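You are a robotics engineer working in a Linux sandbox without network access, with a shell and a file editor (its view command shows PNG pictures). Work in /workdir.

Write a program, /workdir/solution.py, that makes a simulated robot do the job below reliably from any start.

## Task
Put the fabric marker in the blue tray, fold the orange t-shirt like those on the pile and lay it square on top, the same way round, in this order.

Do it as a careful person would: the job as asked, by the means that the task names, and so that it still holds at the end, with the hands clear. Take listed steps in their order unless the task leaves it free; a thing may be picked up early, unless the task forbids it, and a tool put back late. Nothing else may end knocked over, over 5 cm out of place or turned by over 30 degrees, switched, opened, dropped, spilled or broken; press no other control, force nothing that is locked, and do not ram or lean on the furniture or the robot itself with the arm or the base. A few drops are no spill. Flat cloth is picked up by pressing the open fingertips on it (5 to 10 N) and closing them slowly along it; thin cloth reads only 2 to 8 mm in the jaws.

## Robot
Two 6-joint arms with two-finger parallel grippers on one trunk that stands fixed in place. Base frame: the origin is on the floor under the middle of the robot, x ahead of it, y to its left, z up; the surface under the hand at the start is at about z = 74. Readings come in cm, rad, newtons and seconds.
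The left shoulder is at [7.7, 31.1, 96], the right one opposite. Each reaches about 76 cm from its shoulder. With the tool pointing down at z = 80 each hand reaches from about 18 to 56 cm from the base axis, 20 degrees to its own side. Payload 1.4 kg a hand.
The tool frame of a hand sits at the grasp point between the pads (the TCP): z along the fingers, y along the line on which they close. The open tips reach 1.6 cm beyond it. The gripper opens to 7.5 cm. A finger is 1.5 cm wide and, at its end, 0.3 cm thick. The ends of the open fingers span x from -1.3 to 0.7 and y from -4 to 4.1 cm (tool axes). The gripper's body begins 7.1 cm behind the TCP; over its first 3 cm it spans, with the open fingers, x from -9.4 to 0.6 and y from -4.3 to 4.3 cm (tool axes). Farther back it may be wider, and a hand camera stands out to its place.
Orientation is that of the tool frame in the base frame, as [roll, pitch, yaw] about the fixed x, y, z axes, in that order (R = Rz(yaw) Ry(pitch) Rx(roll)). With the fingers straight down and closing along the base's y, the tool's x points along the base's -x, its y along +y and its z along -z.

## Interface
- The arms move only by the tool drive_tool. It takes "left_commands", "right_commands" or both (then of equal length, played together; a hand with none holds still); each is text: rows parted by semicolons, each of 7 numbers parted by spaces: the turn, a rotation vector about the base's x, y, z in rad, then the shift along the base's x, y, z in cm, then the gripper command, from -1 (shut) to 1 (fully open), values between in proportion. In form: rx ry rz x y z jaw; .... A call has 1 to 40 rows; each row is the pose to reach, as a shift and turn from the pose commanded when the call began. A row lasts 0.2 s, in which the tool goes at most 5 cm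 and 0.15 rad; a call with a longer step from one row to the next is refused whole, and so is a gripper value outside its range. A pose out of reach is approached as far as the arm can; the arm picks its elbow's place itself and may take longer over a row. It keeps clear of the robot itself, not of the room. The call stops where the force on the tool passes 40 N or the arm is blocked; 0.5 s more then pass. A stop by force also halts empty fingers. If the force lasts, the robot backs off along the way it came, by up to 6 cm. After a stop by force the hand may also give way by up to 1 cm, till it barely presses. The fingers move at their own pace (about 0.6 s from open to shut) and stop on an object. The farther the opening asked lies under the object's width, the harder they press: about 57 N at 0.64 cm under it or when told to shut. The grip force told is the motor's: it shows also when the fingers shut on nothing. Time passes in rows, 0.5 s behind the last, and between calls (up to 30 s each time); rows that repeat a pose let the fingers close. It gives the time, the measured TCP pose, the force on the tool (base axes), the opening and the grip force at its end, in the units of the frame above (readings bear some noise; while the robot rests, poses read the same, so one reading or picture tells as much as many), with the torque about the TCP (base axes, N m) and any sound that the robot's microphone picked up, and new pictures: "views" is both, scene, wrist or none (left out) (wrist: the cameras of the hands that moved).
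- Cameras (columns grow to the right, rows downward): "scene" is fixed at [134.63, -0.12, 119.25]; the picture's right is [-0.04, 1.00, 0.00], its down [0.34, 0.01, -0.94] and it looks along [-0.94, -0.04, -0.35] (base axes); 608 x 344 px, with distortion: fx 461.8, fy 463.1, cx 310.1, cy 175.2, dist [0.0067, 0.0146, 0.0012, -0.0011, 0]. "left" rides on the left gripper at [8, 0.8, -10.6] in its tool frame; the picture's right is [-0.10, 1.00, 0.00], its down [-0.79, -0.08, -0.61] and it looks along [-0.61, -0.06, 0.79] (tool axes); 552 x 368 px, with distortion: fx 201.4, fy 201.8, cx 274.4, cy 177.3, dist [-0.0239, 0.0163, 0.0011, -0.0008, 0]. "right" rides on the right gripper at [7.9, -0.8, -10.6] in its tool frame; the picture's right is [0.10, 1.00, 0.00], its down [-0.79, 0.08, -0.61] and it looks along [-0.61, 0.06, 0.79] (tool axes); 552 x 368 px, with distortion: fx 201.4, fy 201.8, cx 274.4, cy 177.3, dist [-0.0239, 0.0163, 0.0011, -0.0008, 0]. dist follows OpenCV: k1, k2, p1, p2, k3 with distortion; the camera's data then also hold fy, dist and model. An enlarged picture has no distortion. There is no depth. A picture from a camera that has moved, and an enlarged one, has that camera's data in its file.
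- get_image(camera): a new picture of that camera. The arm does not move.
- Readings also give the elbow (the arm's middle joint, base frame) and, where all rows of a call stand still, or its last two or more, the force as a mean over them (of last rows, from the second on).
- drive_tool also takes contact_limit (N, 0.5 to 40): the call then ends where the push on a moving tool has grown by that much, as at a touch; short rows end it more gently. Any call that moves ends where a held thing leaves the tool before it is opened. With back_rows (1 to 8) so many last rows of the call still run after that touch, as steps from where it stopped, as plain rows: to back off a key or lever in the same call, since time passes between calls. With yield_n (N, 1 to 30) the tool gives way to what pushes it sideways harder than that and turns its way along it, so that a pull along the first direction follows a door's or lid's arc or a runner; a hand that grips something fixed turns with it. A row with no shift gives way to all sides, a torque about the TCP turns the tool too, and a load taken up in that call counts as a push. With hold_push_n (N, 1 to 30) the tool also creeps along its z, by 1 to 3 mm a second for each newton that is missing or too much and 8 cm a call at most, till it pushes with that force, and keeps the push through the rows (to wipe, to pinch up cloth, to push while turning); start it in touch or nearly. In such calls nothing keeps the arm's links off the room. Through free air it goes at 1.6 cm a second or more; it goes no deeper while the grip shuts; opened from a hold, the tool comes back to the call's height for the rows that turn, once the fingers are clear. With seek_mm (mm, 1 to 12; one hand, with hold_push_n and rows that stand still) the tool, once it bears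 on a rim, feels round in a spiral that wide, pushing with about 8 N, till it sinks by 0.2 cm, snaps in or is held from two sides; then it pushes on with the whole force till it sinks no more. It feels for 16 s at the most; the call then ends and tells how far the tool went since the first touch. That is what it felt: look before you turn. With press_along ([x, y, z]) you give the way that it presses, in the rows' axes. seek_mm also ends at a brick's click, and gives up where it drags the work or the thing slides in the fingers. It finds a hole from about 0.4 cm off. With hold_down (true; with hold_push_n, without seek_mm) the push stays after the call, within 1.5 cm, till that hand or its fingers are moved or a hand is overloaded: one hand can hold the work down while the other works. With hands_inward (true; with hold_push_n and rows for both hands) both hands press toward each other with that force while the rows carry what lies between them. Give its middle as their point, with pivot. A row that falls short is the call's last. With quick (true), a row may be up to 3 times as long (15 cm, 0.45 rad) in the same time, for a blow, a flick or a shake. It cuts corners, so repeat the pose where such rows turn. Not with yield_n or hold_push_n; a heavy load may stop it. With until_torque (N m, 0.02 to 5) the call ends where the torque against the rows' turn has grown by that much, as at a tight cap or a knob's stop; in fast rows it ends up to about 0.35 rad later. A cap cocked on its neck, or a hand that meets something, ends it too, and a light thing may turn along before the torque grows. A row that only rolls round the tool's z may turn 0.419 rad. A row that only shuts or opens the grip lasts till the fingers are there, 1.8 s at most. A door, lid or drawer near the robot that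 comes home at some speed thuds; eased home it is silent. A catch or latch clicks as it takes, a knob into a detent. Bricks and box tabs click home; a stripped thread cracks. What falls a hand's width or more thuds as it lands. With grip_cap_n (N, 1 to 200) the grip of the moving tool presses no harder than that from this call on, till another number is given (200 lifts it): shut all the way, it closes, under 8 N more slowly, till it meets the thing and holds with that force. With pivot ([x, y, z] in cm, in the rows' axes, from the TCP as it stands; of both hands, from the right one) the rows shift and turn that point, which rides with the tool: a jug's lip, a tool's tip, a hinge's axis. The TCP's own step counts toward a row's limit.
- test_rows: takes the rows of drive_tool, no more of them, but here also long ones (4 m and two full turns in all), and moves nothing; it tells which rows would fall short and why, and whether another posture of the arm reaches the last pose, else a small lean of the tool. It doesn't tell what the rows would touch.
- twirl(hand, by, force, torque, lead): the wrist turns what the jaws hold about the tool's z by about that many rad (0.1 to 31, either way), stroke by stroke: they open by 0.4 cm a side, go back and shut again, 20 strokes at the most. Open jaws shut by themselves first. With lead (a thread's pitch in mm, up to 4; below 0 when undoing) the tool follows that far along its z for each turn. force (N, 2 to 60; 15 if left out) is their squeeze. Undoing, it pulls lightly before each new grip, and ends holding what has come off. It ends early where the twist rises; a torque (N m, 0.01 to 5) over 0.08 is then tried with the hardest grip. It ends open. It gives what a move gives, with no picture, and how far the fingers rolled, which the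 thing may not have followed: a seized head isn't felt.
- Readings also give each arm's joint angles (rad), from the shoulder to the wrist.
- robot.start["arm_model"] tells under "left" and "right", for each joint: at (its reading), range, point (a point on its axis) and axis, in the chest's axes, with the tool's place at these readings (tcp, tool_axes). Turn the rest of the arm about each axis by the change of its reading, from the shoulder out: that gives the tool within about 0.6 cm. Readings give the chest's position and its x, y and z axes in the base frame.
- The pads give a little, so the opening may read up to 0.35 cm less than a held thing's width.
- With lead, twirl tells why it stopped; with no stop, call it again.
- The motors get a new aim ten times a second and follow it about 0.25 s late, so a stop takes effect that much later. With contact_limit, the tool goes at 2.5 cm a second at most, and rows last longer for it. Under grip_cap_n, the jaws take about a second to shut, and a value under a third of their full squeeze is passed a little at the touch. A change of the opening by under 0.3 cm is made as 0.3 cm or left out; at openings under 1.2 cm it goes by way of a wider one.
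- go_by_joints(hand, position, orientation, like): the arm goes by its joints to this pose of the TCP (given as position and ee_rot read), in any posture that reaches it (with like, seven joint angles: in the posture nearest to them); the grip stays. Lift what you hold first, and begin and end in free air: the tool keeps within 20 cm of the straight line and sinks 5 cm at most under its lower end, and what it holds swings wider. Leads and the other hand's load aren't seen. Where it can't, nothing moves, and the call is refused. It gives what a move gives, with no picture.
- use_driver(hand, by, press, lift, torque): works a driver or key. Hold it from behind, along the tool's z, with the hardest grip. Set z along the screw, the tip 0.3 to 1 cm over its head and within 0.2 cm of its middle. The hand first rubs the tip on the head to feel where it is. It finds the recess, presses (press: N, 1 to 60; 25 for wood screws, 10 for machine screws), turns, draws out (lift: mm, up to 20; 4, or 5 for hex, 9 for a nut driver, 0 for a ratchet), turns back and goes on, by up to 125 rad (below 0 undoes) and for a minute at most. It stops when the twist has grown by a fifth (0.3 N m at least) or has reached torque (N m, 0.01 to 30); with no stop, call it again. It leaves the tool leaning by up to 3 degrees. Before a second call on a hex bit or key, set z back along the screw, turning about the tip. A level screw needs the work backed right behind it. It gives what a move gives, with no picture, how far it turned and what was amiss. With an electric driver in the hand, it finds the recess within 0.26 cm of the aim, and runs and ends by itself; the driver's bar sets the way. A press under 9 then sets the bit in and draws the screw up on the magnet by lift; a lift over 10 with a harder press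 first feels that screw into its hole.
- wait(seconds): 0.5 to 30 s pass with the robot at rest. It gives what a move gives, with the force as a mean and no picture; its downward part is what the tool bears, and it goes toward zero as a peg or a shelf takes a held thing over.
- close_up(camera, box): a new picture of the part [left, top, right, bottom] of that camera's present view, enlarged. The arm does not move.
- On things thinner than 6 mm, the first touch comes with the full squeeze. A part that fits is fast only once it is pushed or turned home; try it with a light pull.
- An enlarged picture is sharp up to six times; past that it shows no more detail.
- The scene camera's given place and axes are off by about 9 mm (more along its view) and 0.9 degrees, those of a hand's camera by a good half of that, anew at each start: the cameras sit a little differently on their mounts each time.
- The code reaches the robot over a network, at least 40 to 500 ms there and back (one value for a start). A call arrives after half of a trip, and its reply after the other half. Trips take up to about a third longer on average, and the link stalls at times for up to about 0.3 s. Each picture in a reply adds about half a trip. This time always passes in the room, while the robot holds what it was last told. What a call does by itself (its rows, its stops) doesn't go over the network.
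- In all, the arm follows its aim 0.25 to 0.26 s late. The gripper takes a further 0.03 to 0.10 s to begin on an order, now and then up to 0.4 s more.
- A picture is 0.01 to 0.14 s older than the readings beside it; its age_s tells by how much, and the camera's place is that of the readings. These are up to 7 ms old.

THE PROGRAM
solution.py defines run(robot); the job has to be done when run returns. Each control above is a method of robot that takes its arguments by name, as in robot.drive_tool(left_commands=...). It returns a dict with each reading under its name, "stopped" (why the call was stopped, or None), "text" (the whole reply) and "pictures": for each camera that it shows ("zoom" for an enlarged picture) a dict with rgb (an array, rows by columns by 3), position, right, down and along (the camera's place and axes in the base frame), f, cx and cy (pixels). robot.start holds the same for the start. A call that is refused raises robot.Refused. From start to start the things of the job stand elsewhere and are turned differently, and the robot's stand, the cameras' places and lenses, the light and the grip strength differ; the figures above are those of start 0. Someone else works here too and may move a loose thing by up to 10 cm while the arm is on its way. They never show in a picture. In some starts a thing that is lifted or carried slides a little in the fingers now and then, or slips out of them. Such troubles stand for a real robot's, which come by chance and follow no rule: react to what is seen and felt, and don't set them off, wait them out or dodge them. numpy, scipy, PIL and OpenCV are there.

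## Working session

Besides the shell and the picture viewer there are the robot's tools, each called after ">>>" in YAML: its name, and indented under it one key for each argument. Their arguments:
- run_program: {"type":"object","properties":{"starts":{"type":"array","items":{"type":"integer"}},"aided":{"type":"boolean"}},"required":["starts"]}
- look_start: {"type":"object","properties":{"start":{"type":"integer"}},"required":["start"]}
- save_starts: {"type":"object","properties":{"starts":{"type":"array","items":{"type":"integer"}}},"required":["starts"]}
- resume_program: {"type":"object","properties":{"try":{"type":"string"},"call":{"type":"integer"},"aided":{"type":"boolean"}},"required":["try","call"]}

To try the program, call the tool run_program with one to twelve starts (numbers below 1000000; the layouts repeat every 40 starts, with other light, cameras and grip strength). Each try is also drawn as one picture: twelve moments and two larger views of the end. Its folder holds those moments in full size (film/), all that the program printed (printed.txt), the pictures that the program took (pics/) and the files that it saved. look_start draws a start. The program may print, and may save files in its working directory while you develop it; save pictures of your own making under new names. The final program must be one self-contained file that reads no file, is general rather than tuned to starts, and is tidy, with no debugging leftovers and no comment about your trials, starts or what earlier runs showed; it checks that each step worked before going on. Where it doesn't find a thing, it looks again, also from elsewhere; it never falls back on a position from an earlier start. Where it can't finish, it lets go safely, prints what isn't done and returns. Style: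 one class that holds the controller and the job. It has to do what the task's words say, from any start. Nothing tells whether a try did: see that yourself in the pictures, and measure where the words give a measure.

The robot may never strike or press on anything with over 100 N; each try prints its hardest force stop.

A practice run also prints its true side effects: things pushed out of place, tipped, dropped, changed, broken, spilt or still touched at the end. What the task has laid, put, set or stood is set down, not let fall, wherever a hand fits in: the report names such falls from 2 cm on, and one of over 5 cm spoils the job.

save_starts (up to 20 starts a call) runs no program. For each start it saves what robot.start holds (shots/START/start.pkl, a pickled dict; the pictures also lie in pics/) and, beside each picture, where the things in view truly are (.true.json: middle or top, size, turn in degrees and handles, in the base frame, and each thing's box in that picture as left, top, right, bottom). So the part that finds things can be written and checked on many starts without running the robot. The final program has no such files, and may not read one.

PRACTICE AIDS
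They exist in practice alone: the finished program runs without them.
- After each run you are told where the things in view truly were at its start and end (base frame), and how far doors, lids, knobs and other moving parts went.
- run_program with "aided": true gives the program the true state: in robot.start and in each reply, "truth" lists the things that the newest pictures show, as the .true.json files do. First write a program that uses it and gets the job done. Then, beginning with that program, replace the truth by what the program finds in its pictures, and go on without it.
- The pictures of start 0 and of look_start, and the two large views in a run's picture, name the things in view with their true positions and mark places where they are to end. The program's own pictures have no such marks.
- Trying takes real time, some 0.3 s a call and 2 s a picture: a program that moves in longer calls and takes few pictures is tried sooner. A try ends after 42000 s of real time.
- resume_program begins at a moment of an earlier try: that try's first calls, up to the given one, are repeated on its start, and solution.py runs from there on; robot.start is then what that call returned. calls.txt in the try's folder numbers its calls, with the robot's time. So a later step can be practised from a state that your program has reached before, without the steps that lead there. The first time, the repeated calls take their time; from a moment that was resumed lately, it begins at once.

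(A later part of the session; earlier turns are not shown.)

View /workdir/pics/a.png

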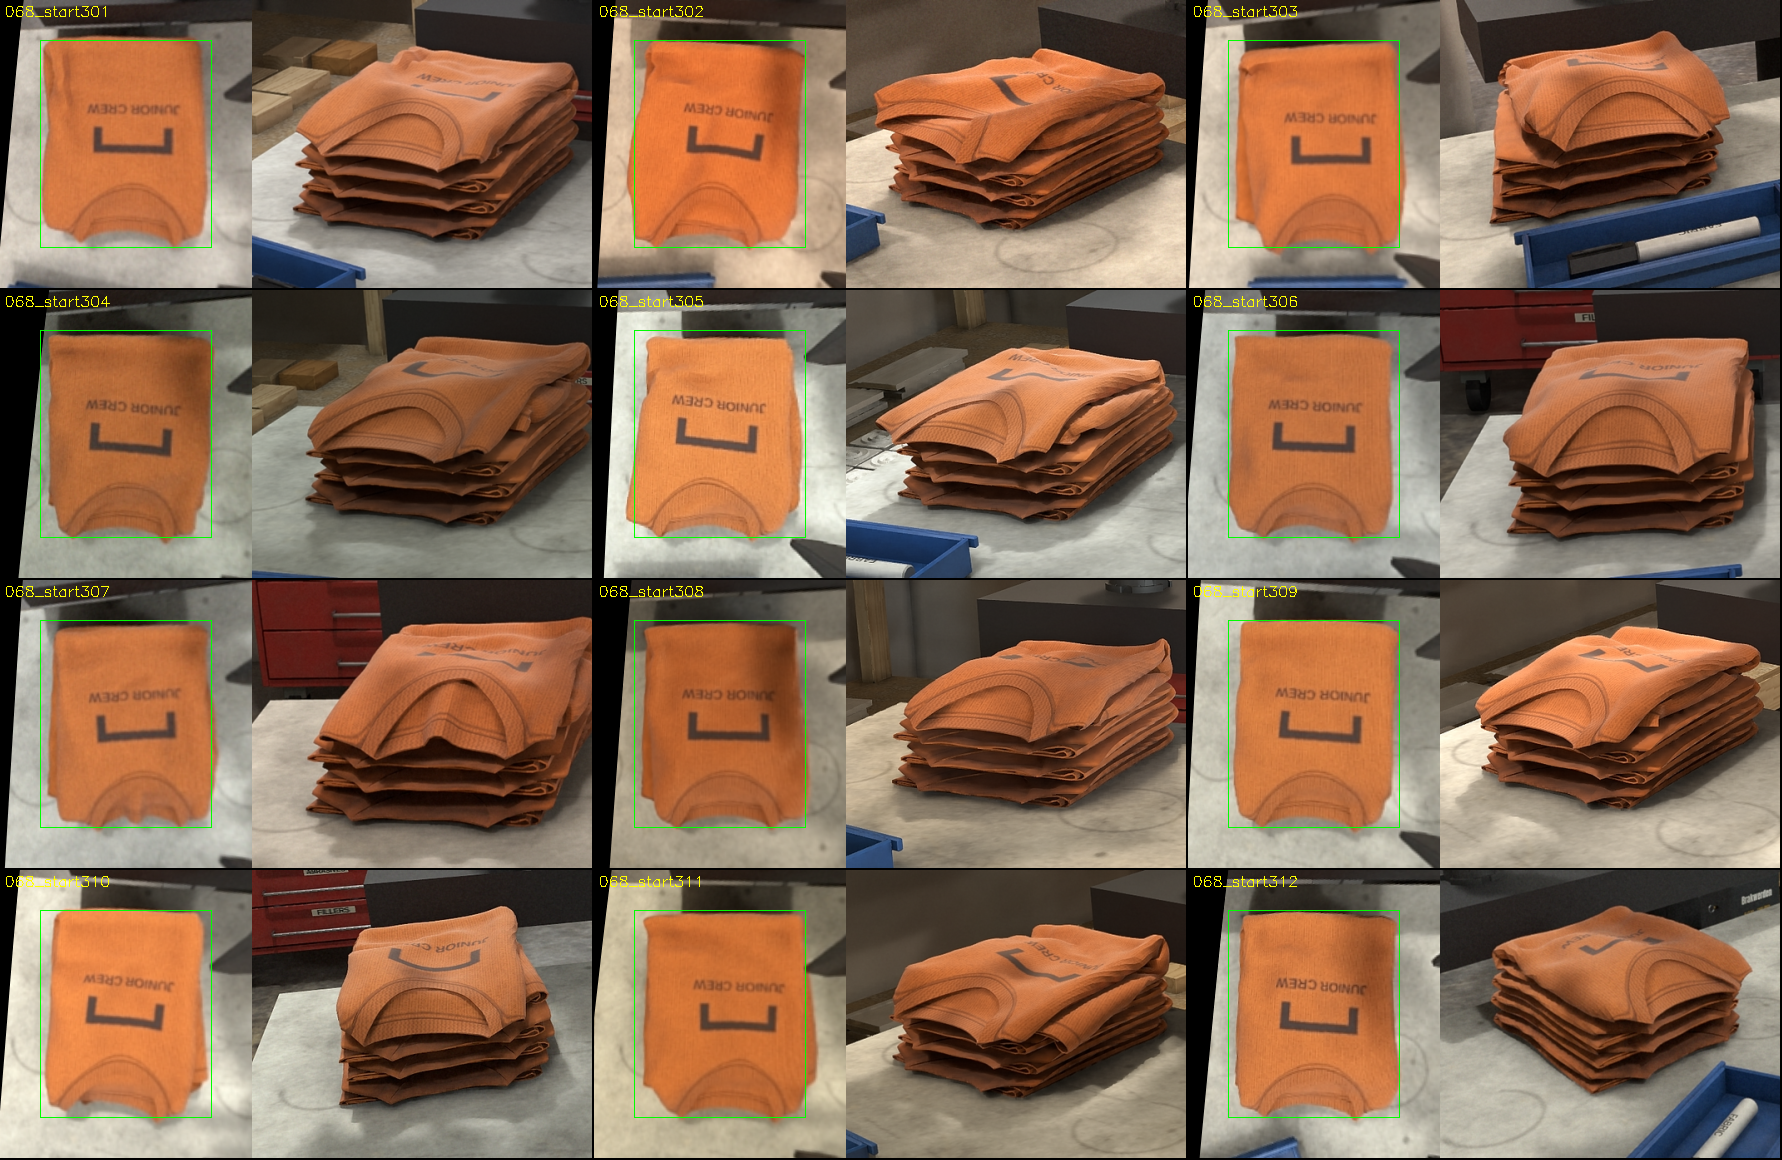

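View /workdir/runs/068_start312/film.png

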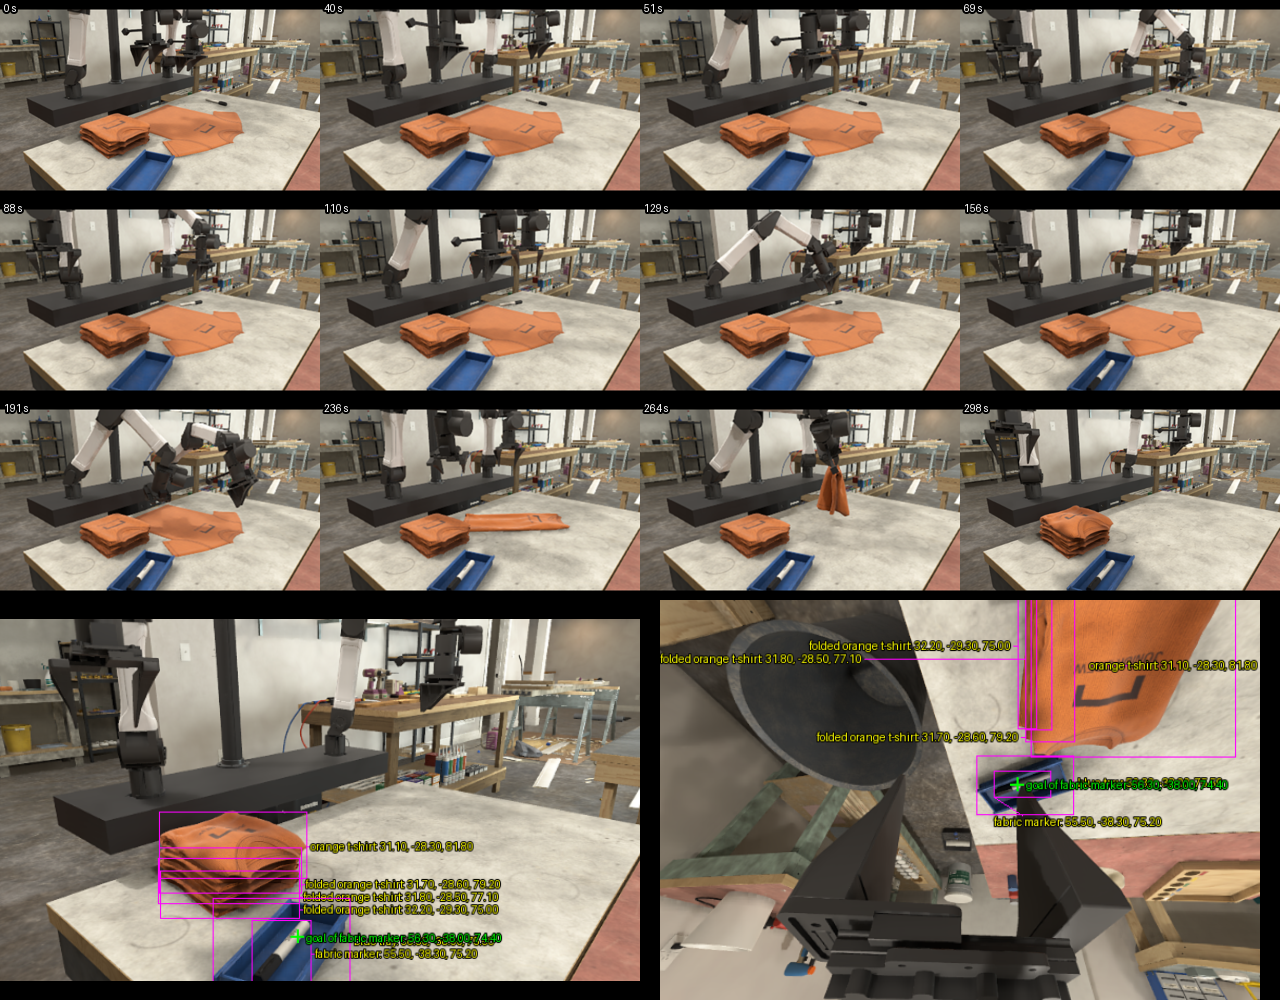

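```bash
cd /workdir; sed -n 860,1459p solution.py | head -330
```

```text
        scores = []
        for height in heights:
            seen = [self.texture([view], np.r_[middle[:2], height], angle, half_size) for view in views]
            seen = [pattern * shown for pattern, shown in seen if shown.mean() > 0.4]
            seen = [pattern / (np.linalg.norm(pattern) + 1e-6) for pattern in seen]
            scores.append(((sum(seen) ** 2).sum() - len(seen)) / len(seen) / (len(seen) - 1) if len(seen) > 1 else 0)
        return heights[np.argmax(scores)], max(scores)

    def find_chest(self, views, middle, angle):
        """How well the shirt's collar and print show on a level rectangle, and where from its middle."""
        pattern = self.texture(views, middle, angle, (14, 11))[0]
        match = cv2.matchTemplate(pattern, self.shirt["chest"], cv2.TM_CCOEFF_NORMED)
        return match.max(), np.array(np.unravel_index(match.argmax(), match.shape)) / CELLS - 5

    def find_pile(self, views, box=BENCH):
        """The pile's top: its middle, its angle toward the collar, its length and its width."""
        found = [points for points in self.patches(views, box, [TABLE + 1.5], is_orange, 0.75)
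                 if 200 < len(points) / CELLS ** 2 < 750]
        if not found:
            return None
        middle, angle = found[0].mean(axis=0), self.long_axis(found[0])
        top, agreement = self.height_of(views, middle, angle, (8, 7), TABLE + np.arange(1.5, 16, 0.5))
        top = self.height_of(views, middle, angle, (8, 7), top + np.arange(-0.4, 0.5, 0.1))[0]
        found = self.patches(views, around(middle, 18), [top - 0.8], is_orange, 0.85)
        if agreement < 0.15 or not found:
            return None
        points, angle = found[0], self.long_axis(found[0])
        middle = np.r_[points.mean(axis=0)[:2], top]
        angles = angle + np.arange(4) * pi / 2
        angle = angles[np.argmax([self.find_chest(views, middle, a)[0] for a in angles])]
        angle = self.mirror_axis(points, angle + np.arange(-0.12, 0.12, 0.005))[0]
        middle, length, width = self.rectangle(points, angle)
        if length < 0.45 * self.shirt["length"] or width < 0.7 * length:
            return None
        return {"points": points, "middle": np.r_[middle[:2], top], "angle": wrap(angle),
                "length": length, "width": width}

    def find_tray(self, views):
        box = (BENCH[0], BENCH[1] + 4, BENCH[2] - 6, BENCH[3])
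        found = self.patches(views, box, [TABLE, TABLE + TRAY_RIM], is_blue, convex=True)
        if not found or len(found[0]) < 90 * CELLS ** 2:
            return None
        angle = self.long_axis(found[0])
        middle, length, width = self.rectangle(found[0], angle)
        return {"points": found[0], "middle": np.r_[middle[:2], TABLE + TRAY_FLOOR], "angle": angle,
                "length": length, "width": width}

    def marker_scores(self, view, joints, angles):
        """How well a view shows the marker lying along each angle with its cap's edge at each point,
        and whether all its parts stand out there."""
        ahead = np.c_[np.cos(angles), np.sin(angles), 0 * angles]
        beside = np.cross(ahead, view["place"] - joints)
        beside /= np.linalg.norm(beside, axis=1, keepdims=True)
        facing = np.cross(beside, ahead)

        def strip(begin, end, *offsets):
            """The mean levels of the colours along lines on or beside the marker."""
            lines = [joints + beside * offset + facing * max(0, MARKER_RADIUS ** 2 - offset ** 2) ** 0.5
                     for offset in offsets]
            points = [line + ahead * along for line in lines for along in np.linspace(begin, end, 2 + int(end - begin))]
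            tints, shown = self.tints(view, np.array(points))
            count = np.where(shown.mean(axis=0) >= 0.5, shown.sum(axis=0), np.nan)
            return (np.log(tints + 0.1) * shown[..., None]).sum(axis=0) / count[:, None]

        end = MARKER_LENGTH - MARKER_CAP - 0.5
        barrel, cap = strip(0.6, end, -0.5, 0, 0.5), strip(-3.8, -0.6, -0.5, 0.5)
        white, black = barrel.min(axis=1), cap.max(axis=1)
        flanks = white - np.array([strip(0.6, end, offset).min(axis=1) for offset in (-1.15, 1.15)])
        edge = (strip(0.2, 0.9, 0) - strip(-0.9, -0.2, 0)).min(axis=1)
        apart = np.min([abs(strip(-3.8, -0.6, offset) - cap).max(axis=1) for offset in (-1.7, 1.7)], axis=0)
        uneven = np.maximum(abs(strip(0.6, 3, -0.5, 0, 0.5) - barrel), abs(strip(-1.6, -0.6, -0.5, 0.5) - cap))
        scores = np.minimum(flanks.mean(axis=0), 0.6) + 0.3 * (white - black + edge) + 0.3 * np.minimum(apart, 0.5)
        distinct = ((flanks.min(axis=0) > 0.04) & (flanks.mean(axis=0) > 0.22)
                    & (white - black > 0.7) & (edge > 0.5) & (apart > 0.3)
                    & (uneven.max(axis=1) < 0.25) & (np.ptp(barrel, axis=1) < 0.2) & (np.ptp(cap, axis=1) < 0.35))
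        return np.nan_to_num(scores), distinct

    def fit_marker(self, view, cap):
        """The marker whose cap a view shows near this point, or None."""
        joint, angle = cap, 0.0
        for turns, shifts, sidesteps in ((np.arange(0, 2 * pi, 0.09), np.arange(0, 5, 0.6), np.arange(-2, 3) * 0.4),
                                         (np.arange(-5, 6) * 0.02, np.arange(-4, 5) * 0.15, np.arange(-4, 5) * 0.1)):
            angles, along, aside = (a.ravel() for a in np.meshgrid(angle + turns, shifts, sidesteps))
            joints = joint + np.c_[along * np.cos(angles) - aside * np.sin(angles),
                                   along * np.sin(angles) + aside * np.cos(angles), 0 * angles]
            scores, distinct = self.marker_scores(view, joints, angles)
            best = scores.argmax()
            joint, angle = joints[best], angles[best]
        middle = joint + unit(angle) * (MARKER_LENGTH / 2 - MARKER_CAP) - UP * MARKER_RADIUS
        return {"middle": middle, "angle": angle, "score": scores[best]} if distinct[best] else None

    def find_marker(self, views, box=BENCH, floor=TABLE):
        """The marker, known by a black cap with a white barrel behind it."""
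        scale = 6.0
        points = self.grid(box, floor + MARKER_RADIUS, scale)
        tints, shown = self.blend(views, points)
        tints = cv2.blur(tints, (3, 3))
        grey = shown & (tints.max(axis=2) < 1.7 * tints.min(axis=2))
        caps = []
        for limit in (0.35, 0.48, 0.62):
            labels, count = ndimage.label(ndimage.binary_opening(grey & (tints.max(axis=2) < limit), np.ones((5, 5))))
            for blob in (points[labels == k + 1] for k in range(count)):
                if 4 < len(blob) / scale ** 2 < 30 and all(np.linalg.norm(blob.mean(axis=0) - cap) > 1 for cap in caps):
                    caps.append(blob.mean(axis=0))
        found = []
        for cap in caps:
            showing = [view for view in views if self.sample(view, cap[None, None])[1].all()]
            fits = (self.fit_marker(view, cap) for view in sorted(showing, key=lambda v: -self.sharpness(v, cap))[:2])
            found.append(next(filter(None, fits), None))
        return max(filter(None, found), key=lambda marker: marker["score"], default=None)

    def search(self, name, find, views=None):
        """Find a thing in these views or, failing that, in new ones from all over the bench."""
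        found = views and find(views)
        for shift in ((0, 0, 0), (4, 0, 3)):
            found = found or find(self.tour(self.look, shift) + self.scene_views())
        if not found:
            raise Failed(f"the {name} was not found")
        return found

    def still_there(self, cloth, views):
        """Whether new views show cloth within 1 cm of wherever it was found."""
        points = cloth["points"][::len(cloth["points"]) // 3000 + 1]
        tints, shown = self.blend(views, points + np.array([unit(k * pi / 4) for k in range(8)])[:, None])
        missing = (shown & ~is_orange(tints) & (tints.max(axis=2) > 0.5)).all(axis=0)
        return missing.sum() <= 0.01 * shown.all(axis=0).sum()

    # ---------------------------------------------------------------- the marker

    CARRY_HEIGHT = 4.2

    @staticmethod
    def marker_pose(middle, yaw, pitch, roll):
        """Where the hand is when it holds the marker lying on this point; roll turns it about its length."""
        axes = turn(unit(yaw) * roll) @ tool(yaw, pitch)
        return middle + UP * MARKER_RADIUS + axes[:, 2] * 0.5, axes

    def plan_hold(self, hand, middle, angle, pitches, most_roll):
        """The most upright (yaw, pitch, roll) with which a hand can be at a marker lying there."""
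        heading = atan2(*(middle - SHOULDER[hand])[1::-1])
        holds = [(heading + wrap(angle + flip - heading), pitch, roll) for flip in (0, pi) for pitch in pitches
                 for roll in np.arange(-7, 8) * 0.1 if abs(roll) <= most_roll]
        for hold in sorted(holds, key=lambda h: h[1] + 2 * abs(h[2]) + 0.1 * abs(h[0] - heading)):
            tip, axes = self.marker_pose(middle, *hold)
            if abs(hold[0] - heading) < 2 and self.reaches(hand, tip + UP * self.CARRY_HEIGHT, axes):
                return hold
        return None

    def plan_pick(self, hand, marker):
        most_roll = 0.25 if hand == "right" else 0.55
        return self.plan_hold(hand, marker["middle"], marker["angle"], np.arange(8) * 0.1, most_roll)

    @staticmethod
    def lies_on(point, thing):
        return np.linalg.norm(thing["points"][:, :2] - point[:2], axis=1).min() < 0.5

    def locate_tray(self, views):
        """The tray in these views or, unless they show all of it, in new ones from all cameras."""
        tray = self.find_tray(views)
        whole = tray and (TRAY_INSIDE + 0.7 < (tray["length"], tray["width"])).all()
        return tray if whole else self.search("tray", self.find_tray)

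    def locate_marker(self, views, tray, box=BENCH):
        """The marker, with the height of what it lies on."""
        marker = self.find_marker(views, box)
        if marker and (self.lies_on(marker["middle"], tray) or self.lies_on(marker["middle"], self.shirt)):
            return self.find_marker(views, around(marker["middle"], 12), TABLE + TRAY_FLOOR)
        return marker

    @staticmethod
    def in_tray(marker, tray, margin=0.3):
        """Whether both ends of the marker lie inside the tray's walls by this margin."""
        ends = marker["middle"] + np.outer([-0.5, 0.5], unit(marker["angle"]) * MARKER_LENGTH) - tray["middle"]
        return (abs(ends @ turn(UP * tray["angle"]))[:, :2] < TRAY_INSIDE / 2 - margin).all()

    @staticmethod
    def has_moved(tray, seen):
        """Whether a tray that may be partly hidden is seen somewhere else."""
        hidden = abs(seen["length"] - tray["length"]) + abs(seen["width"] - tray["width"])
        return (np.linalg.norm(seen["middle"] - tray["middle"]) > 1 + hidden
                or abs(wrap(seen["angle"] - tray["angle"], pi)) > 0.12 + 0.1 * hidden)

    def relay_spot(self):
        """A bare place where the left hand can lay the marker pointing at the right shoulder."""
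        cloth = self.shirt["points"][::7]
        spots = self.grid((28, 46, 0, 45), TABLE, 1.0).reshape(-1, 3)
        for spot in spots[np.argsort(np.linalg.norm(spots - SHOULDER["right"], axis=1))]:
            angle = atan2(*(spot - SHOULDER["right"])[1::-1])
            if hypot(*(spot - SHOULDER["left"])[:2]) > 19 and all(
                    np.linalg.norm(cloth - spot - unit(angle) * along, axis=1).min() > 2 for along in (-7, 0, 7)):
                return {"middle": spot, "angle": angle}
        raise Failed("there is no room to pass the marker on")

    def pick_marker(self, hand, marker, tray):
        """Grip the marker where it is seen from just above. Gives the hold, or None."""
        for _ in range(4):
            hold = marker and self.plan_pick(hand, marker)
            if hold is None:
                return None
            tip, axes = self.marker_pose(marker["middle"], *hold)
            above = tip - axes[:, 2] * 8
            over = [(np.r_[above[:2], 90], axes, OPEN)] if np.linalg.norm(above - self.goal[hand][0]) > 12 else []
            self.must_move(**{hand: over + [(above, axes, OPEN)]})
            self.settle(hand)
            before, box = marker, around(marker["middle"], 18)
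            marker = (self.locate_marker([self.look(hand)], tray, box)
                      or self.locate_marker([self.scene_view(box)], tray, box))
            if marker and np.linalg.norm(marker["middle"] - before["middle"]) < 2.5:
                hold = (hold[0] + wrap(marker["angle"] - hold[0], pi), *hold[1:])
                if abs(wrap(marker["angle"] - before["angle"], pi)) < 0.25:
                    break
        else:
            return None
        tip, axes = self.marker_pose(marker["middle"], *hold)
        self.must_move(2.5, **{hand: [(tip - axes[:, 2] * 4, axes, 3.3 if marker["middle"][2] > TABLE + 0.1 else 4.4)]})
        self.settle(hand)
        self.lower(hand, tip, axes)
        if not self.move(4.0, 0.0, **{hand: [(None, None, width) for width in (2.6, 1.9, 0.0)]}):
            self.must_move(**{hand: [(None, None, 0.0)]})
        if not self.holds_marker(hand):
            return None
        self.must_move(1.5, **{hand: [(tip + UP * self.CARRY_HEIGHT, None, None)]})
        return (marker["middle"], *hold) if self.holds_marker(hand) else None

    def lower(self, hand, tip, axes):
        """Come down on a place ever more slowly; a touch may end it early."""
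        heights = (1.7, 1.2, 0.85, 0.6, 0.38, 0.18, 0.0)
        self.move(1.0, 0.0, **{hand: [(tip + UP * height, axes, None) for height in heights]})

    def holds_marker(self, hand):
        return 0.9 < self.opening(hand) < 2.8

    def carry_marker(self, hand, held, place):
        """Carry the marker low, level and round the pile, till it is over the place. Gives the new hold."""
        hold = self.plan_hold(hand, place["middle"], place["angle"], [held[2]], 0.75)
        if hold is None:
            raise Failed(f"the {hand} hand cannot reach the place for the marker")
        begin, end, pile = held[0], place["middle"], np.r_[self.pile["middle"][:2], TABLE]
        way = end - begin
        nearest = begin + way * np.clip((pile - begin) @ way / max(way @ way, 1), 0.3, 0.7)
        corner = pile + (nearest - pile) * max(1, 26 / np.linalg.norm(nearest - pile))
        legs = np.cumsum([0, np.linalg.norm(corner - begin), np.linalg.norm(end - corner)])
        path = []
        for t in eased(max(int(legs[2] / 3.2), int(abs(hold[0] - held[1]) / 0.08)) + 3):
            point = np.array([np.interp(t * legs[2], legs, column) for column in zip(begin, corner, end)])
            turned = np.add(held[1:], np.subtract(hold, held[1:]) * min(1, 1.25 * t))
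            path.append((*self.marker_pose(point + UP * self.CARRY_HEIGHT, *turned), 0.0))
        if not self.move(4.0, 0.0, **{hand: path}) and self.holds_marker(hand):
            self.must_move(1.5, **self.not_reached)
        return (end, *hold)

    def set_marker_down(self, hand, held):
        self.settle(hand)
        tip, axes = self.marker_pose(*held)
        self.lower(hand, tip + UP * 0.15, axes)
        width = self.opening(hand) + 1.1
        self.must_move(1.2, **{hand: [(None, None, width), (None, None, None), (tip - axes[:, 2] * 4, None, None)]})

    def put_down(self, *hands):
        """Lower whatever the hands hold to what is below it and open them there."""
        paths = {}
        for hand in hands:
            tip, _, width = self.goal[hand]
            if width == 0 and self.opening(hand) > 0.04:
                over_pile = self.pile and np.linalg.norm(self.pile["points"][:, :2] - tip[:2], axis=1).min() < 2
                paths[hand] = [(np.r_[tip[:2], self.pile["middle"][2] + 2.2 if over_pile else TABLE + 1.2], None, None)]
        if paths:
            self.move(1.5, 0.0, **paths)
            self.move(1.5, 0.0, **{hand: [(None, None, 3.0), (None, None, None)] for hand in paths})

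    def rise(self, hand):
        """Draw a hand back and up from what it worked on, and look at that."""
        tip, axes, _ = self.goal[hand]
        clear = tip - axes[:, 2] * 4
        self.must_move(3.0, **{hand: [(clear, None, max(self.opening(hand), 2.5)),
                                      (clear - axes[:, 2] * 3 + UP * 3, None, OPEN)]})
        view = self.look(hand)
        self.must_move(**{hand: [(np.r_[self.goal[hand][0][:2], 92], None, None), self.rest_pose(hand)]})
        return view

    def bring_marker(self, hand, marker, tray):
        """Take the marker to the tray or, with the left hand, toward it. Gives where to look for it next."""
        held = self.pick_marker(hand, marker, tray)
        if held is None:
            return marker["middle"]
        held = self.carry_marker(hand, held, tray if hand == "right" else self.relay_spot())
        for _ in range(2 if hand == "right" else 0):
            seen = self.find_tray([self.scene_view(around(tray["middle"], 24))])
            if not (seen and self.has_moved(tray, seen) and self.holds_marker(hand)):
                break
            tray, held = seen, self.carry_marker(hand, held, seen)
        if self.holds_marker(hand):
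            self.set_marker_down(hand, held)
        return held[0]

    def stow_marker(self, views):
        """Bring the marker into the tray; where the right hand cannot reach it, the left passes it on."""
        tray = self.locate_tray(views[-2:])
        marker = self.search("marker", lambda seen: self.locate_marker(seen, tray), views)
        balked = None
        for _ in range(8):
            if self.in_tray(marker, tray):
                return tray
            order = HANDS if balked == "right" else HANDS[::-1]
            hand = next((hand for hand in order if self.plan_pick(hand, marker)), None)
            if hand is None:
                raise Failed("the marker lies out of reach")
            try:
                near, balked = self.bring_marker(hand, marker, tray), None
            except Failed:
                self.put_down(hand)
                near, balked = None, hand
            views = [self.rise(hand)] + self.scene_views()
            tray = self.locate_tray(views[-2:])
            marker = (near is not None and self.locate_marker(views, tray, around(near, 17))
                      or self.search("marker", lambda seen: self.locate_marker(seen, tray)))
        raise Failed("the marker did not get into the tray")

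    # ---------------------------------------------------------------- the shirt

    FOLD_PLACE, FOLD_ANGLE = np.array([42.8, 4.0, TABLE]), 0.7      # where both hands can fold the sides
    PRESS = 8.5                         # N on the cloth while the fingers close
    BEND = 1.45                         # what a fold adds to the width beyond its line
    SIDE_STRETCH = LAID_STRETCH = 1.7   # the hands part to keep the cloth taut
    HEM_DROP, HEM_SHORT = 1.6, 2.0      # the hem is held lower and laid shorter, for the cloth gathered in its grip
    SKEW = 0.025                        # turn of the cross fold, which keeps the hem's flared corner under the top
    STRIP_SPACING = 10.3                # between the hands on the strip, so that their bodies stay apart
    TOE_IN, STRIP_SLACK = 0.45, 0.7     # the fingers point and move inward, so that the hanging strip stays shut
    SMOOTHING = 4.6                     # the last of the way onto the pile, which draws the shirt flat
```

```bash
cd /workdir; sed -n 1190,1459p solution.py
```

```text
    def pinch(self, grips, widths, thickness):
        """Press the open fingertips on the cloth at each hand's (point, axes) and close them along it.
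        A hand that gets less than its thickness has missed a layer and tries again."""
        def press(rows):
            return self.move(1.2, [row[2] for row in rows], **{
                hand: [(grips[hand][0] + UP * height, None, widths[hand] * part) for height, part, _ in rows]
                for hand in todo})

        todo, push = list(grips), self.PRESS
        for attempt in range(3):
            self.must_move(2.5, **{hand: [(grips[hand][0] + UP * 2.0, grips[hand][1], widths[hand])] for hand in todo})
            self.settle(*todo)
            shut = [(-0.3, 0.0, push), (-0.36, 0.0, push)]
            if not press([(height, 1.0, 0.0) for height in (1.4, 1.0, 0.65, 0.3, 0.0)]
                         + [(0.0, 1.0, push * part) for part in (0.15, 0.35, 0.65, 1.0, 1.0)]
                         + [(-0.06 * k, 1 - 0.16 * k, push) for k in range(1, 5)] + shut):
                press(shut)
            self.must_move(1.2, **{hand: [(grips[hand][0] + UP * 0.6, None, None)] for hand in grips})
            todo = [hand for hand in todo if not (thickness[hand] if attempt < 2 else 0.08) < self.opening(hand) < 1.5]
            if not todo:
                return
            self.must_move(2.0, **{
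                hand: [(None, None, widths[hand]), (None, None, None), (grips[hand][0] + UP * 2.5, None, None)]
                for hand in todo})
            push = min(push + 1.5, 10.0)
        raise Failed("the cloth could not be pinched")

    def carry(self, poses):
        """Take both hands through these pairs of poses and make sure that they still hold the cloth."""
        self.must_move(4.4, slack=3.0, **{hand: [(*pair[hand], 0.0) for pair in poses] for hand in HANDS})
        if min(self.opening(hand) for hand in HANDS) < 0.04:
            raise Failed("the shirt slipped out of a hand")

    def let_go(self, width, aside):
        """Open the hands a little and draw them out of the cloth, up and to one side."""
        offsets = (UP * 0.2 + aside * 0.5, UP * 0.5 + aside * 0.7, UP * 3 + aside, UP * 9 + aside * 1.5)
        self.must_move(3.0, **{hand: [(self.goal[hand][0] + offset, None, width) for offset in offsets]
                               for hand in HANDS})

    def grip_fold_line(self, half, yaws, pitches):
        """Pinch the flat shirt at its shoulder and its hem, this far left of its middle, and lift it a little.
        Gives the distance between the grips, and the hands' poses."""
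        widths, found_again = {"left": 3.2, "right": 3.8}, False
        for _ in range(4):
            shirt = self.shirt
            along, across = unit(shirt["angle"]), unit(shirt["angle"] + pi / 2)
            axes = {hand: tool(shirt["angle"] + yaws[hand], pitches[hand]) for hand in HANDS}
            line = shirt["hem"] + across * half
            shoulder = line + along * (shirt["u"][abs(shirt["v"] - half) < 0.4].max() - 2.0) + UP * 0.2
            hem = line + along * 2.4 + UP * 0.8
            self.must_move(left=[(shoulder + UP * 14, axes["left"], widths["left"]), (shoulder + UP * 9, None, None)],
                           right=[(hem + UP * 17 + along * 6 - across * 18, axes["right"], widths["right"]),
                                  (hem + UP * 8 + along * 3 - across * 11, None, None)])
            if self.still_there(shirt, [self.look(hand) for hand in HANDS]) or found_again:
                break
            self.shirt = self.search("flat shirt", self.find_shirt)
            found_again = (np.linalg.norm(self.shirt["hem"] - shirt["hem"]) < 1
                           and abs(wrap(self.shirt["angle"] - shirt["angle"])) < 0.03)
        else:
            raise Failed("the shirt does not stay in one place")
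        for _ in range(3):
            if not self.is_clear("right", hem - along * 0.8, axes["right"], self.PRESS + 3):
                hem = hem + along * 0.7
        self.must_move(2.5, left=[(shoulder + UP * 5, None, None), (shoulder + UP * 2, None, None)],
                       right=[(hem + UP * 2.5 + along - across * 4, None, None), (hem + UP * 2, None, None)])
        points = {"left": shoulder, "right": hem}
        self.pinch({hand: (points[hand], axes[hand]) for hand in HANDS}, widths, {"left": 0.08, "right": 0.27})
        lift = {"left": UP * 4.6, "right": UP * 4.2 - across * 2.5}
        poses = [{hand: (points[hand] + lift[hand] * part, axes[hand]) for hand in HANDS} for part in (0.5, 1.0)]
        self.carry(poses)
        return np.linalg.norm(shoulder - hem), poses[-1]

    def fold_sides(self):
        """Lift the shirt by its left fold line and lay it to and fro, so that both sides end under its front."""
        yaws, pitches = {"left": 0.0, "right": -0.45}, {"left": 0.47, "right": -0.5}
        half = self.pile["width"] / 2 - self.BEND
        spacing, lifted = self.grip_fold_line(half, yaws, pitches)

        def pair(middle, angle, raised=1.0, laid=0.0):
            """Both hands' poses, with the shirt that far raised and that far laid down again."""
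            along, across = unit(angle), unit(angle + pi / 2)
            drop = {"left": 0.0, "right": raised * (UP * self.HEM_DROP * (1 - laid) + across * self.HEM_SHORT * laid)}
            pitch = {hand: pitches[hand] * (1 - raised) + (0.03 + 0.31 * SIDE[hand]) * raised for hand in HANDS}
            return {hand: (middle + along * SIDE[hand] * (spacing + self.SIDE_STRETCH * raised) / 2 - drop[hand],
                           turn(-along * 0.3 * laid) @ tool(angle + yaws[hand], pitch[hand])) for hand in HANDS}

        def over_place(sideways, height):
            return self.FOLD_PLACE + unit(self.FOLD_ANGLE + pi / 2) * sideways + UP * height

        # From the top to the knee the hanging side is laid out; from there the front is drawn back over it.
        hang = self.shirt["half_span"] + half + 1.1
        knee = np.array([-12.0, 2 * half + 0.6])
        top = np.array([knee[0] + 1.15 * (hang - knee[1]), hang])
        end = np.array([half - 0.7, 1.3])
        begin = (lifted["left"][0] + lifted["right"][0]) / 2
        turned = atan2(*(lifted["left"][0] - lifted["right"][0])[1::-1]) - self.FOLD_ANGLE
        self.carry([pair(begin + (over_place(*top) - begin) * t, self.FOLD_ANGLE + turned * max(0, 1 - t) ** 1.6, t)
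                    for t in eased(22)])
        stretches = 0.83 * eased(19), 0.83 + 0.17 * eased(6)      # a halt keeps the arms from overshooting
        for stretch in stretches:
            self.carry([pair(over_place(*(top + (knee - top) * t)), self.FOLD_ANGLE) for t in stretch])
        for stretch in stretches:
            self.carry([pair(over_place(*(knee + (end - knee) * t + 4.25 * t * (1 - t))), self.FOLD_ANGLE, 1.0, t)
                        for t in stretch])
        self.let_go(2.5, unit(self.FOLD_ANGLE + pi / 2))

    def find_strip(self, views):
        """The shirt with its sides folded under: its hem's middle, its angle and its measures."""
        found = self.patches(views, around(self.FOLD_PLACE, 30), [TABLE + CLOTH], is_orange)
        if not found or len(found[0]) < 500 * CELLS ** 2:
            return None
        points = found[0]
        angle = self.mirror_axis(points, self.FOLD_ANGLE + np.arange(-0.3, 0.3, 0.005))[0]
        middle, length, width = self.rectangle(points, angle)
        hem = middle - unit(angle) * length / 2
        u, v = (points - hem) @ unit(angle), (points - hem) @ unit(angle + pi / 2)
        collar = np.percentile(u, 99.8)
        likeness = self.find_chest(views, hem + unit(angle) * (collar - 11) + UP * CLOTH, angle)[0]
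        if abs(width - self.pile["width"]) > 5 or abs(collar - self.shirt["length"]) > 5 or likeness < 0.25:
            return None
        return {"points": points, "hem": hem, "angle": angle, "u": u, "v": v, "length": collar, "width": width}

    def look_at_strip(self):
        """See that the pile is where it was, and how the strip lies."""
        along, across = unit(self.FOLD_ANGLE), unit(self.FOLD_ANGLE + pi / 2)
        poses = {hand: [(self.FOLD_PLACE + across * 17 * SIDE[hand] - along * 2 + UP * 22,
                         tool(self.FOLD_ANGLE - SIDE[hand] * 1.4, 0.15), OPEN)] for hand in HANDS}
        self.must_move(left=poses["left"], right=[(self.pile["middle"] + [1, 9, 18], tool(-0.9, -0.25), OPEN)])
        if not self.still_there(self.pile, [self.look("right")]):
            self.pile = self.search("pile", lambda seen: self.find_pile(seen, around(self.pile["middle"], 24)))
        self.must_move(**poses)
        views = [self.look(hand) for hand in HANDS] + [self.scene_view(around(self.FOLD_PLACE, 25), (TABLE, TABLE + 2))]
        return self.search("evenly folded strip", self.find_strip, views)

    def fold_onto_pile(self, strip):
        """Lift the strip by its middle, so that it hangs doubled, and lay it on the pile from the far edge."""
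        pile = self.pile
        yaws, pitches = {"left": -pi / 2, "right": pi / 2 - 0.2}, {"left": 0.7, "right": 0.42}
        along, across = unit(strip["angle"]), unit(strip["angle"] + pi / 2)
        crease = strip["length"] / 2 - 0.5
        edges = strip["v"][abs(strip["u"] - crease) < 0.5]
        begin = strip["hem"] + along * crease + across * (edges.min() + edges.max()) / 2 + UP * CLOTH
        facing = strip["angle"] - self.SKEW

        def pair(middle, angle, hanging=0.0, laid=0.0):
            """Both hands' poses, with the strip that far hanging and that far laid down again."""
            line = unit(angle + pi / 2)
            spacing = self.STRIP_SPACING - self.STRIP_SLACK * hanging + self.LAID_STRETCH * laid ** 2
            return {hand: (middle + line * SIDE[hand] * spacing / 2,
                           turn(line * 0.12 * laid) @ tool(angle + yaws[hand], pitches[hand] + self.TOE_IN * hanging))
                    for hand in HANDS}

        grips, width = pair(begin, facing), 5.0
        self.must_move(**{hand: [(point + UP * 8 + across * SIDE[hand] * 2, axes, width)]
                          for hand, (point, axes) in grips.items()})
        self.pinch(grips, dict.fromkeys(HANDS, width), dict.fromkeys(HANDS, 0.42))
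        hang = strip["length"] - crease + 0.3
        lifted = begin + UP * (hang + 1.5)
        self.carry([pair(begin + (lifted - begin) * t, facing, t) for t in eased(8)])

        # The hanging ends touch down beyond the pile's collar edge and are drawn onto it at the last.
        toward, leftward = unit(pile["angle"]), unit(pile["angle"] + pi / 2)
        top = pile["middle"] + toward * (pile["length"] / 2 + 3.1) + leftward * 0.9 + UP * (hang + 0.6)
        end = pile["middle"] - toward * (pile["length"] / 2 - 1.9) + leftward * 0.55 + UP * 2.2
        low, short = top - UP * self.SMOOTHING, end + toward * self.SMOOTHING + UP * 0.4
        turned = wrap(pile["angle"] - facing)
        self.carry([pair(lifted + (top - lifted) * [t, t, min(1, 2 * t)], facing + turned * min(1, 1.3 * t), 1)
                    for t in eased(17)])

        def arc(t):
            return pair(low + (short - low) * t + (UP - toward) * 2.83 * t * (1 - t), pile["angle"],
                        np.clip((0.8 - t) / 0.35, 0, 1), t)

        self.carry([pair(top + (low - top) * t, pile["angle"], 1) for t in eased(3)]
                   + [arc(0.9 * t) for t in eased(8)])
        self.settle(*HANDS)
        self.carry([arc(t) for t in (0.92, 0.96, 1.0)]
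                   + [pair(short + (end - short) * t, pile["angle"], 0, 1) for t in eased(6)])
        self.let_go(2.2, toward * 0.9)

    def look_at_pile(self):
        """Take the left hand away and look at the pile from above and from both sides."""
        middle, angle = self.pile["middle"], self.pile["angle"]
        self.must_move(left=[((30, 0, 100), tool(-1.0, 0.3), OPEN), self.rest_pose("left")],
                       right=[(np.r_[middle[:2] + [-3, -6], 99], tool(1.2, 0.1), OPEN)])
        views = []
        for ahead, aside, height, yaw, pitch in ((0, 3, 103, 1.45, -0.22), (-1, 2, 101, -1.3, -0.3)):
            tip = np.r_[middle[:2], height] + unit(angle) * ahead + unit(angle + pi / 2) * aside
            self.must_move(right=[(tip, tool(angle + yaw, pitch), OPEN)])
            views.append(self.look("right"))
        self.must_move(right=[((27, -45, 103), tool(-0.3), OPEN)])
        return views + [self.scene_view(around(middle, 16), (TABLE, middle[2] + 5))]

    def pile_fault(self, views):
        """What is wrong with the way the shirt lies on the pile, if anything."""
        pile = self.pile
        middle, angle = pile["middle"], pile["angle"]
        top = self.height_of(views, middle, angle, (8, 7), middle[2] + np.arange(-1, 6, 0.25))[0]
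        likeness, offset = self.find_chest(views, np.r_[middle[:2], top], angle)
        found = self.patches(views[:-1], around(middle, 20), [middle[2] + 1.2], is_orange, 0.85)
        if top < middle[2] + 1 or not found:
            return "the shirt is not seen on the pile"
        if likeness < 0.45 or abs(offset[1]) > 2.5:
            return "the collar is not in the middle on top"
        reach = abs((found[0] - middle) @ turn(UP * angle))[:, :2].max(axis=0)
        overhang = (reach - np.array([pile["length"], pile["width"]]) / 2 - PILE_FRINGE).max()
        return f"the shirt overhangs the pile by {overhang:.1f} cm" if overhang > 2.5 else None

    def fold_shirt(self):
        """Fold the shirt onto the pile. After a mishap, go on if it still lies flat or as a strip."""
        strip = None
        for _ in range(3):
            try:
                if strip is None:
                    self.fold_sides()
                    strip = self.look_at_strip()
                return self.fold_onto_pile(strip)
            except Failed as trouble:
                self.withdraw()
                views = self.tour(self.look) + self.scene_views()
                strip, flat = self.find_strip(views), self.find_shirt(views)
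                if not (strip or flat):
                    raise Failed(f"{trouble}, and the shirt no longer lies smooth")
                self.shirt = flat or self.shirt
        raise Failed("three attempts at folding failed")

    # ---------------------------------------------------------------- the job

    def withdraw(self):
        """Set down whatever is held and take both hands away."""
        self.put_down(*HANDS)
        for hand in HANDS:
            if np.linalg.norm(self.goal[hand][0] - self.rest_pose(hand)[0]) > 1:
                self.rise(hand)

    def work(self, undone):
        """Do the steps in their order, striking each from the list once it is seen to be done."""
        views = self.survey()
        self.pile = self.search("pile", self.find_pile, views)
        tray = self.stow_marker(views)
        marker_step = undone.pop(0)
        self.fold_shirt()
        views = self.look_at_pile()
        fault = self.pile_fault(views)
        if not fault:
            undone.pop()
        undone.insert(0, marker_step)
        marker = (self.locate_marker(views, tray, around(tray["middle"], 14))
                  or self.search("marker", lambda seen: self.locate_marker(seen, tray)))
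        if not self.in_tray(marker, tray, -1.2):
            self.stow_marker(self.tour(self.look) + self.scene_views())
        undone.pop(0)
        if fault:
            raise Failed(fault)

    def run(self):
        undone = ["putting the marker in the tray", "folding the t-shirt neatly onto the pile"]
        try:
            self.work(undone)
            print("Done: the marker is in the tray and the t-shirt lies folded on the pile.")
        except Exception as trouble:    # whatever ends the job, the hands have to let go
            print(f"Not done: {' and '.join(undone)}, since {trouble}.")
            try:
                self.withdraw()
            except (Failed, self.robot.Refused) as trouble:
                print(f"The hands could not be taken back, since {trouble}.")


def run(robot):
    ShirtFolder(robot).run()
```

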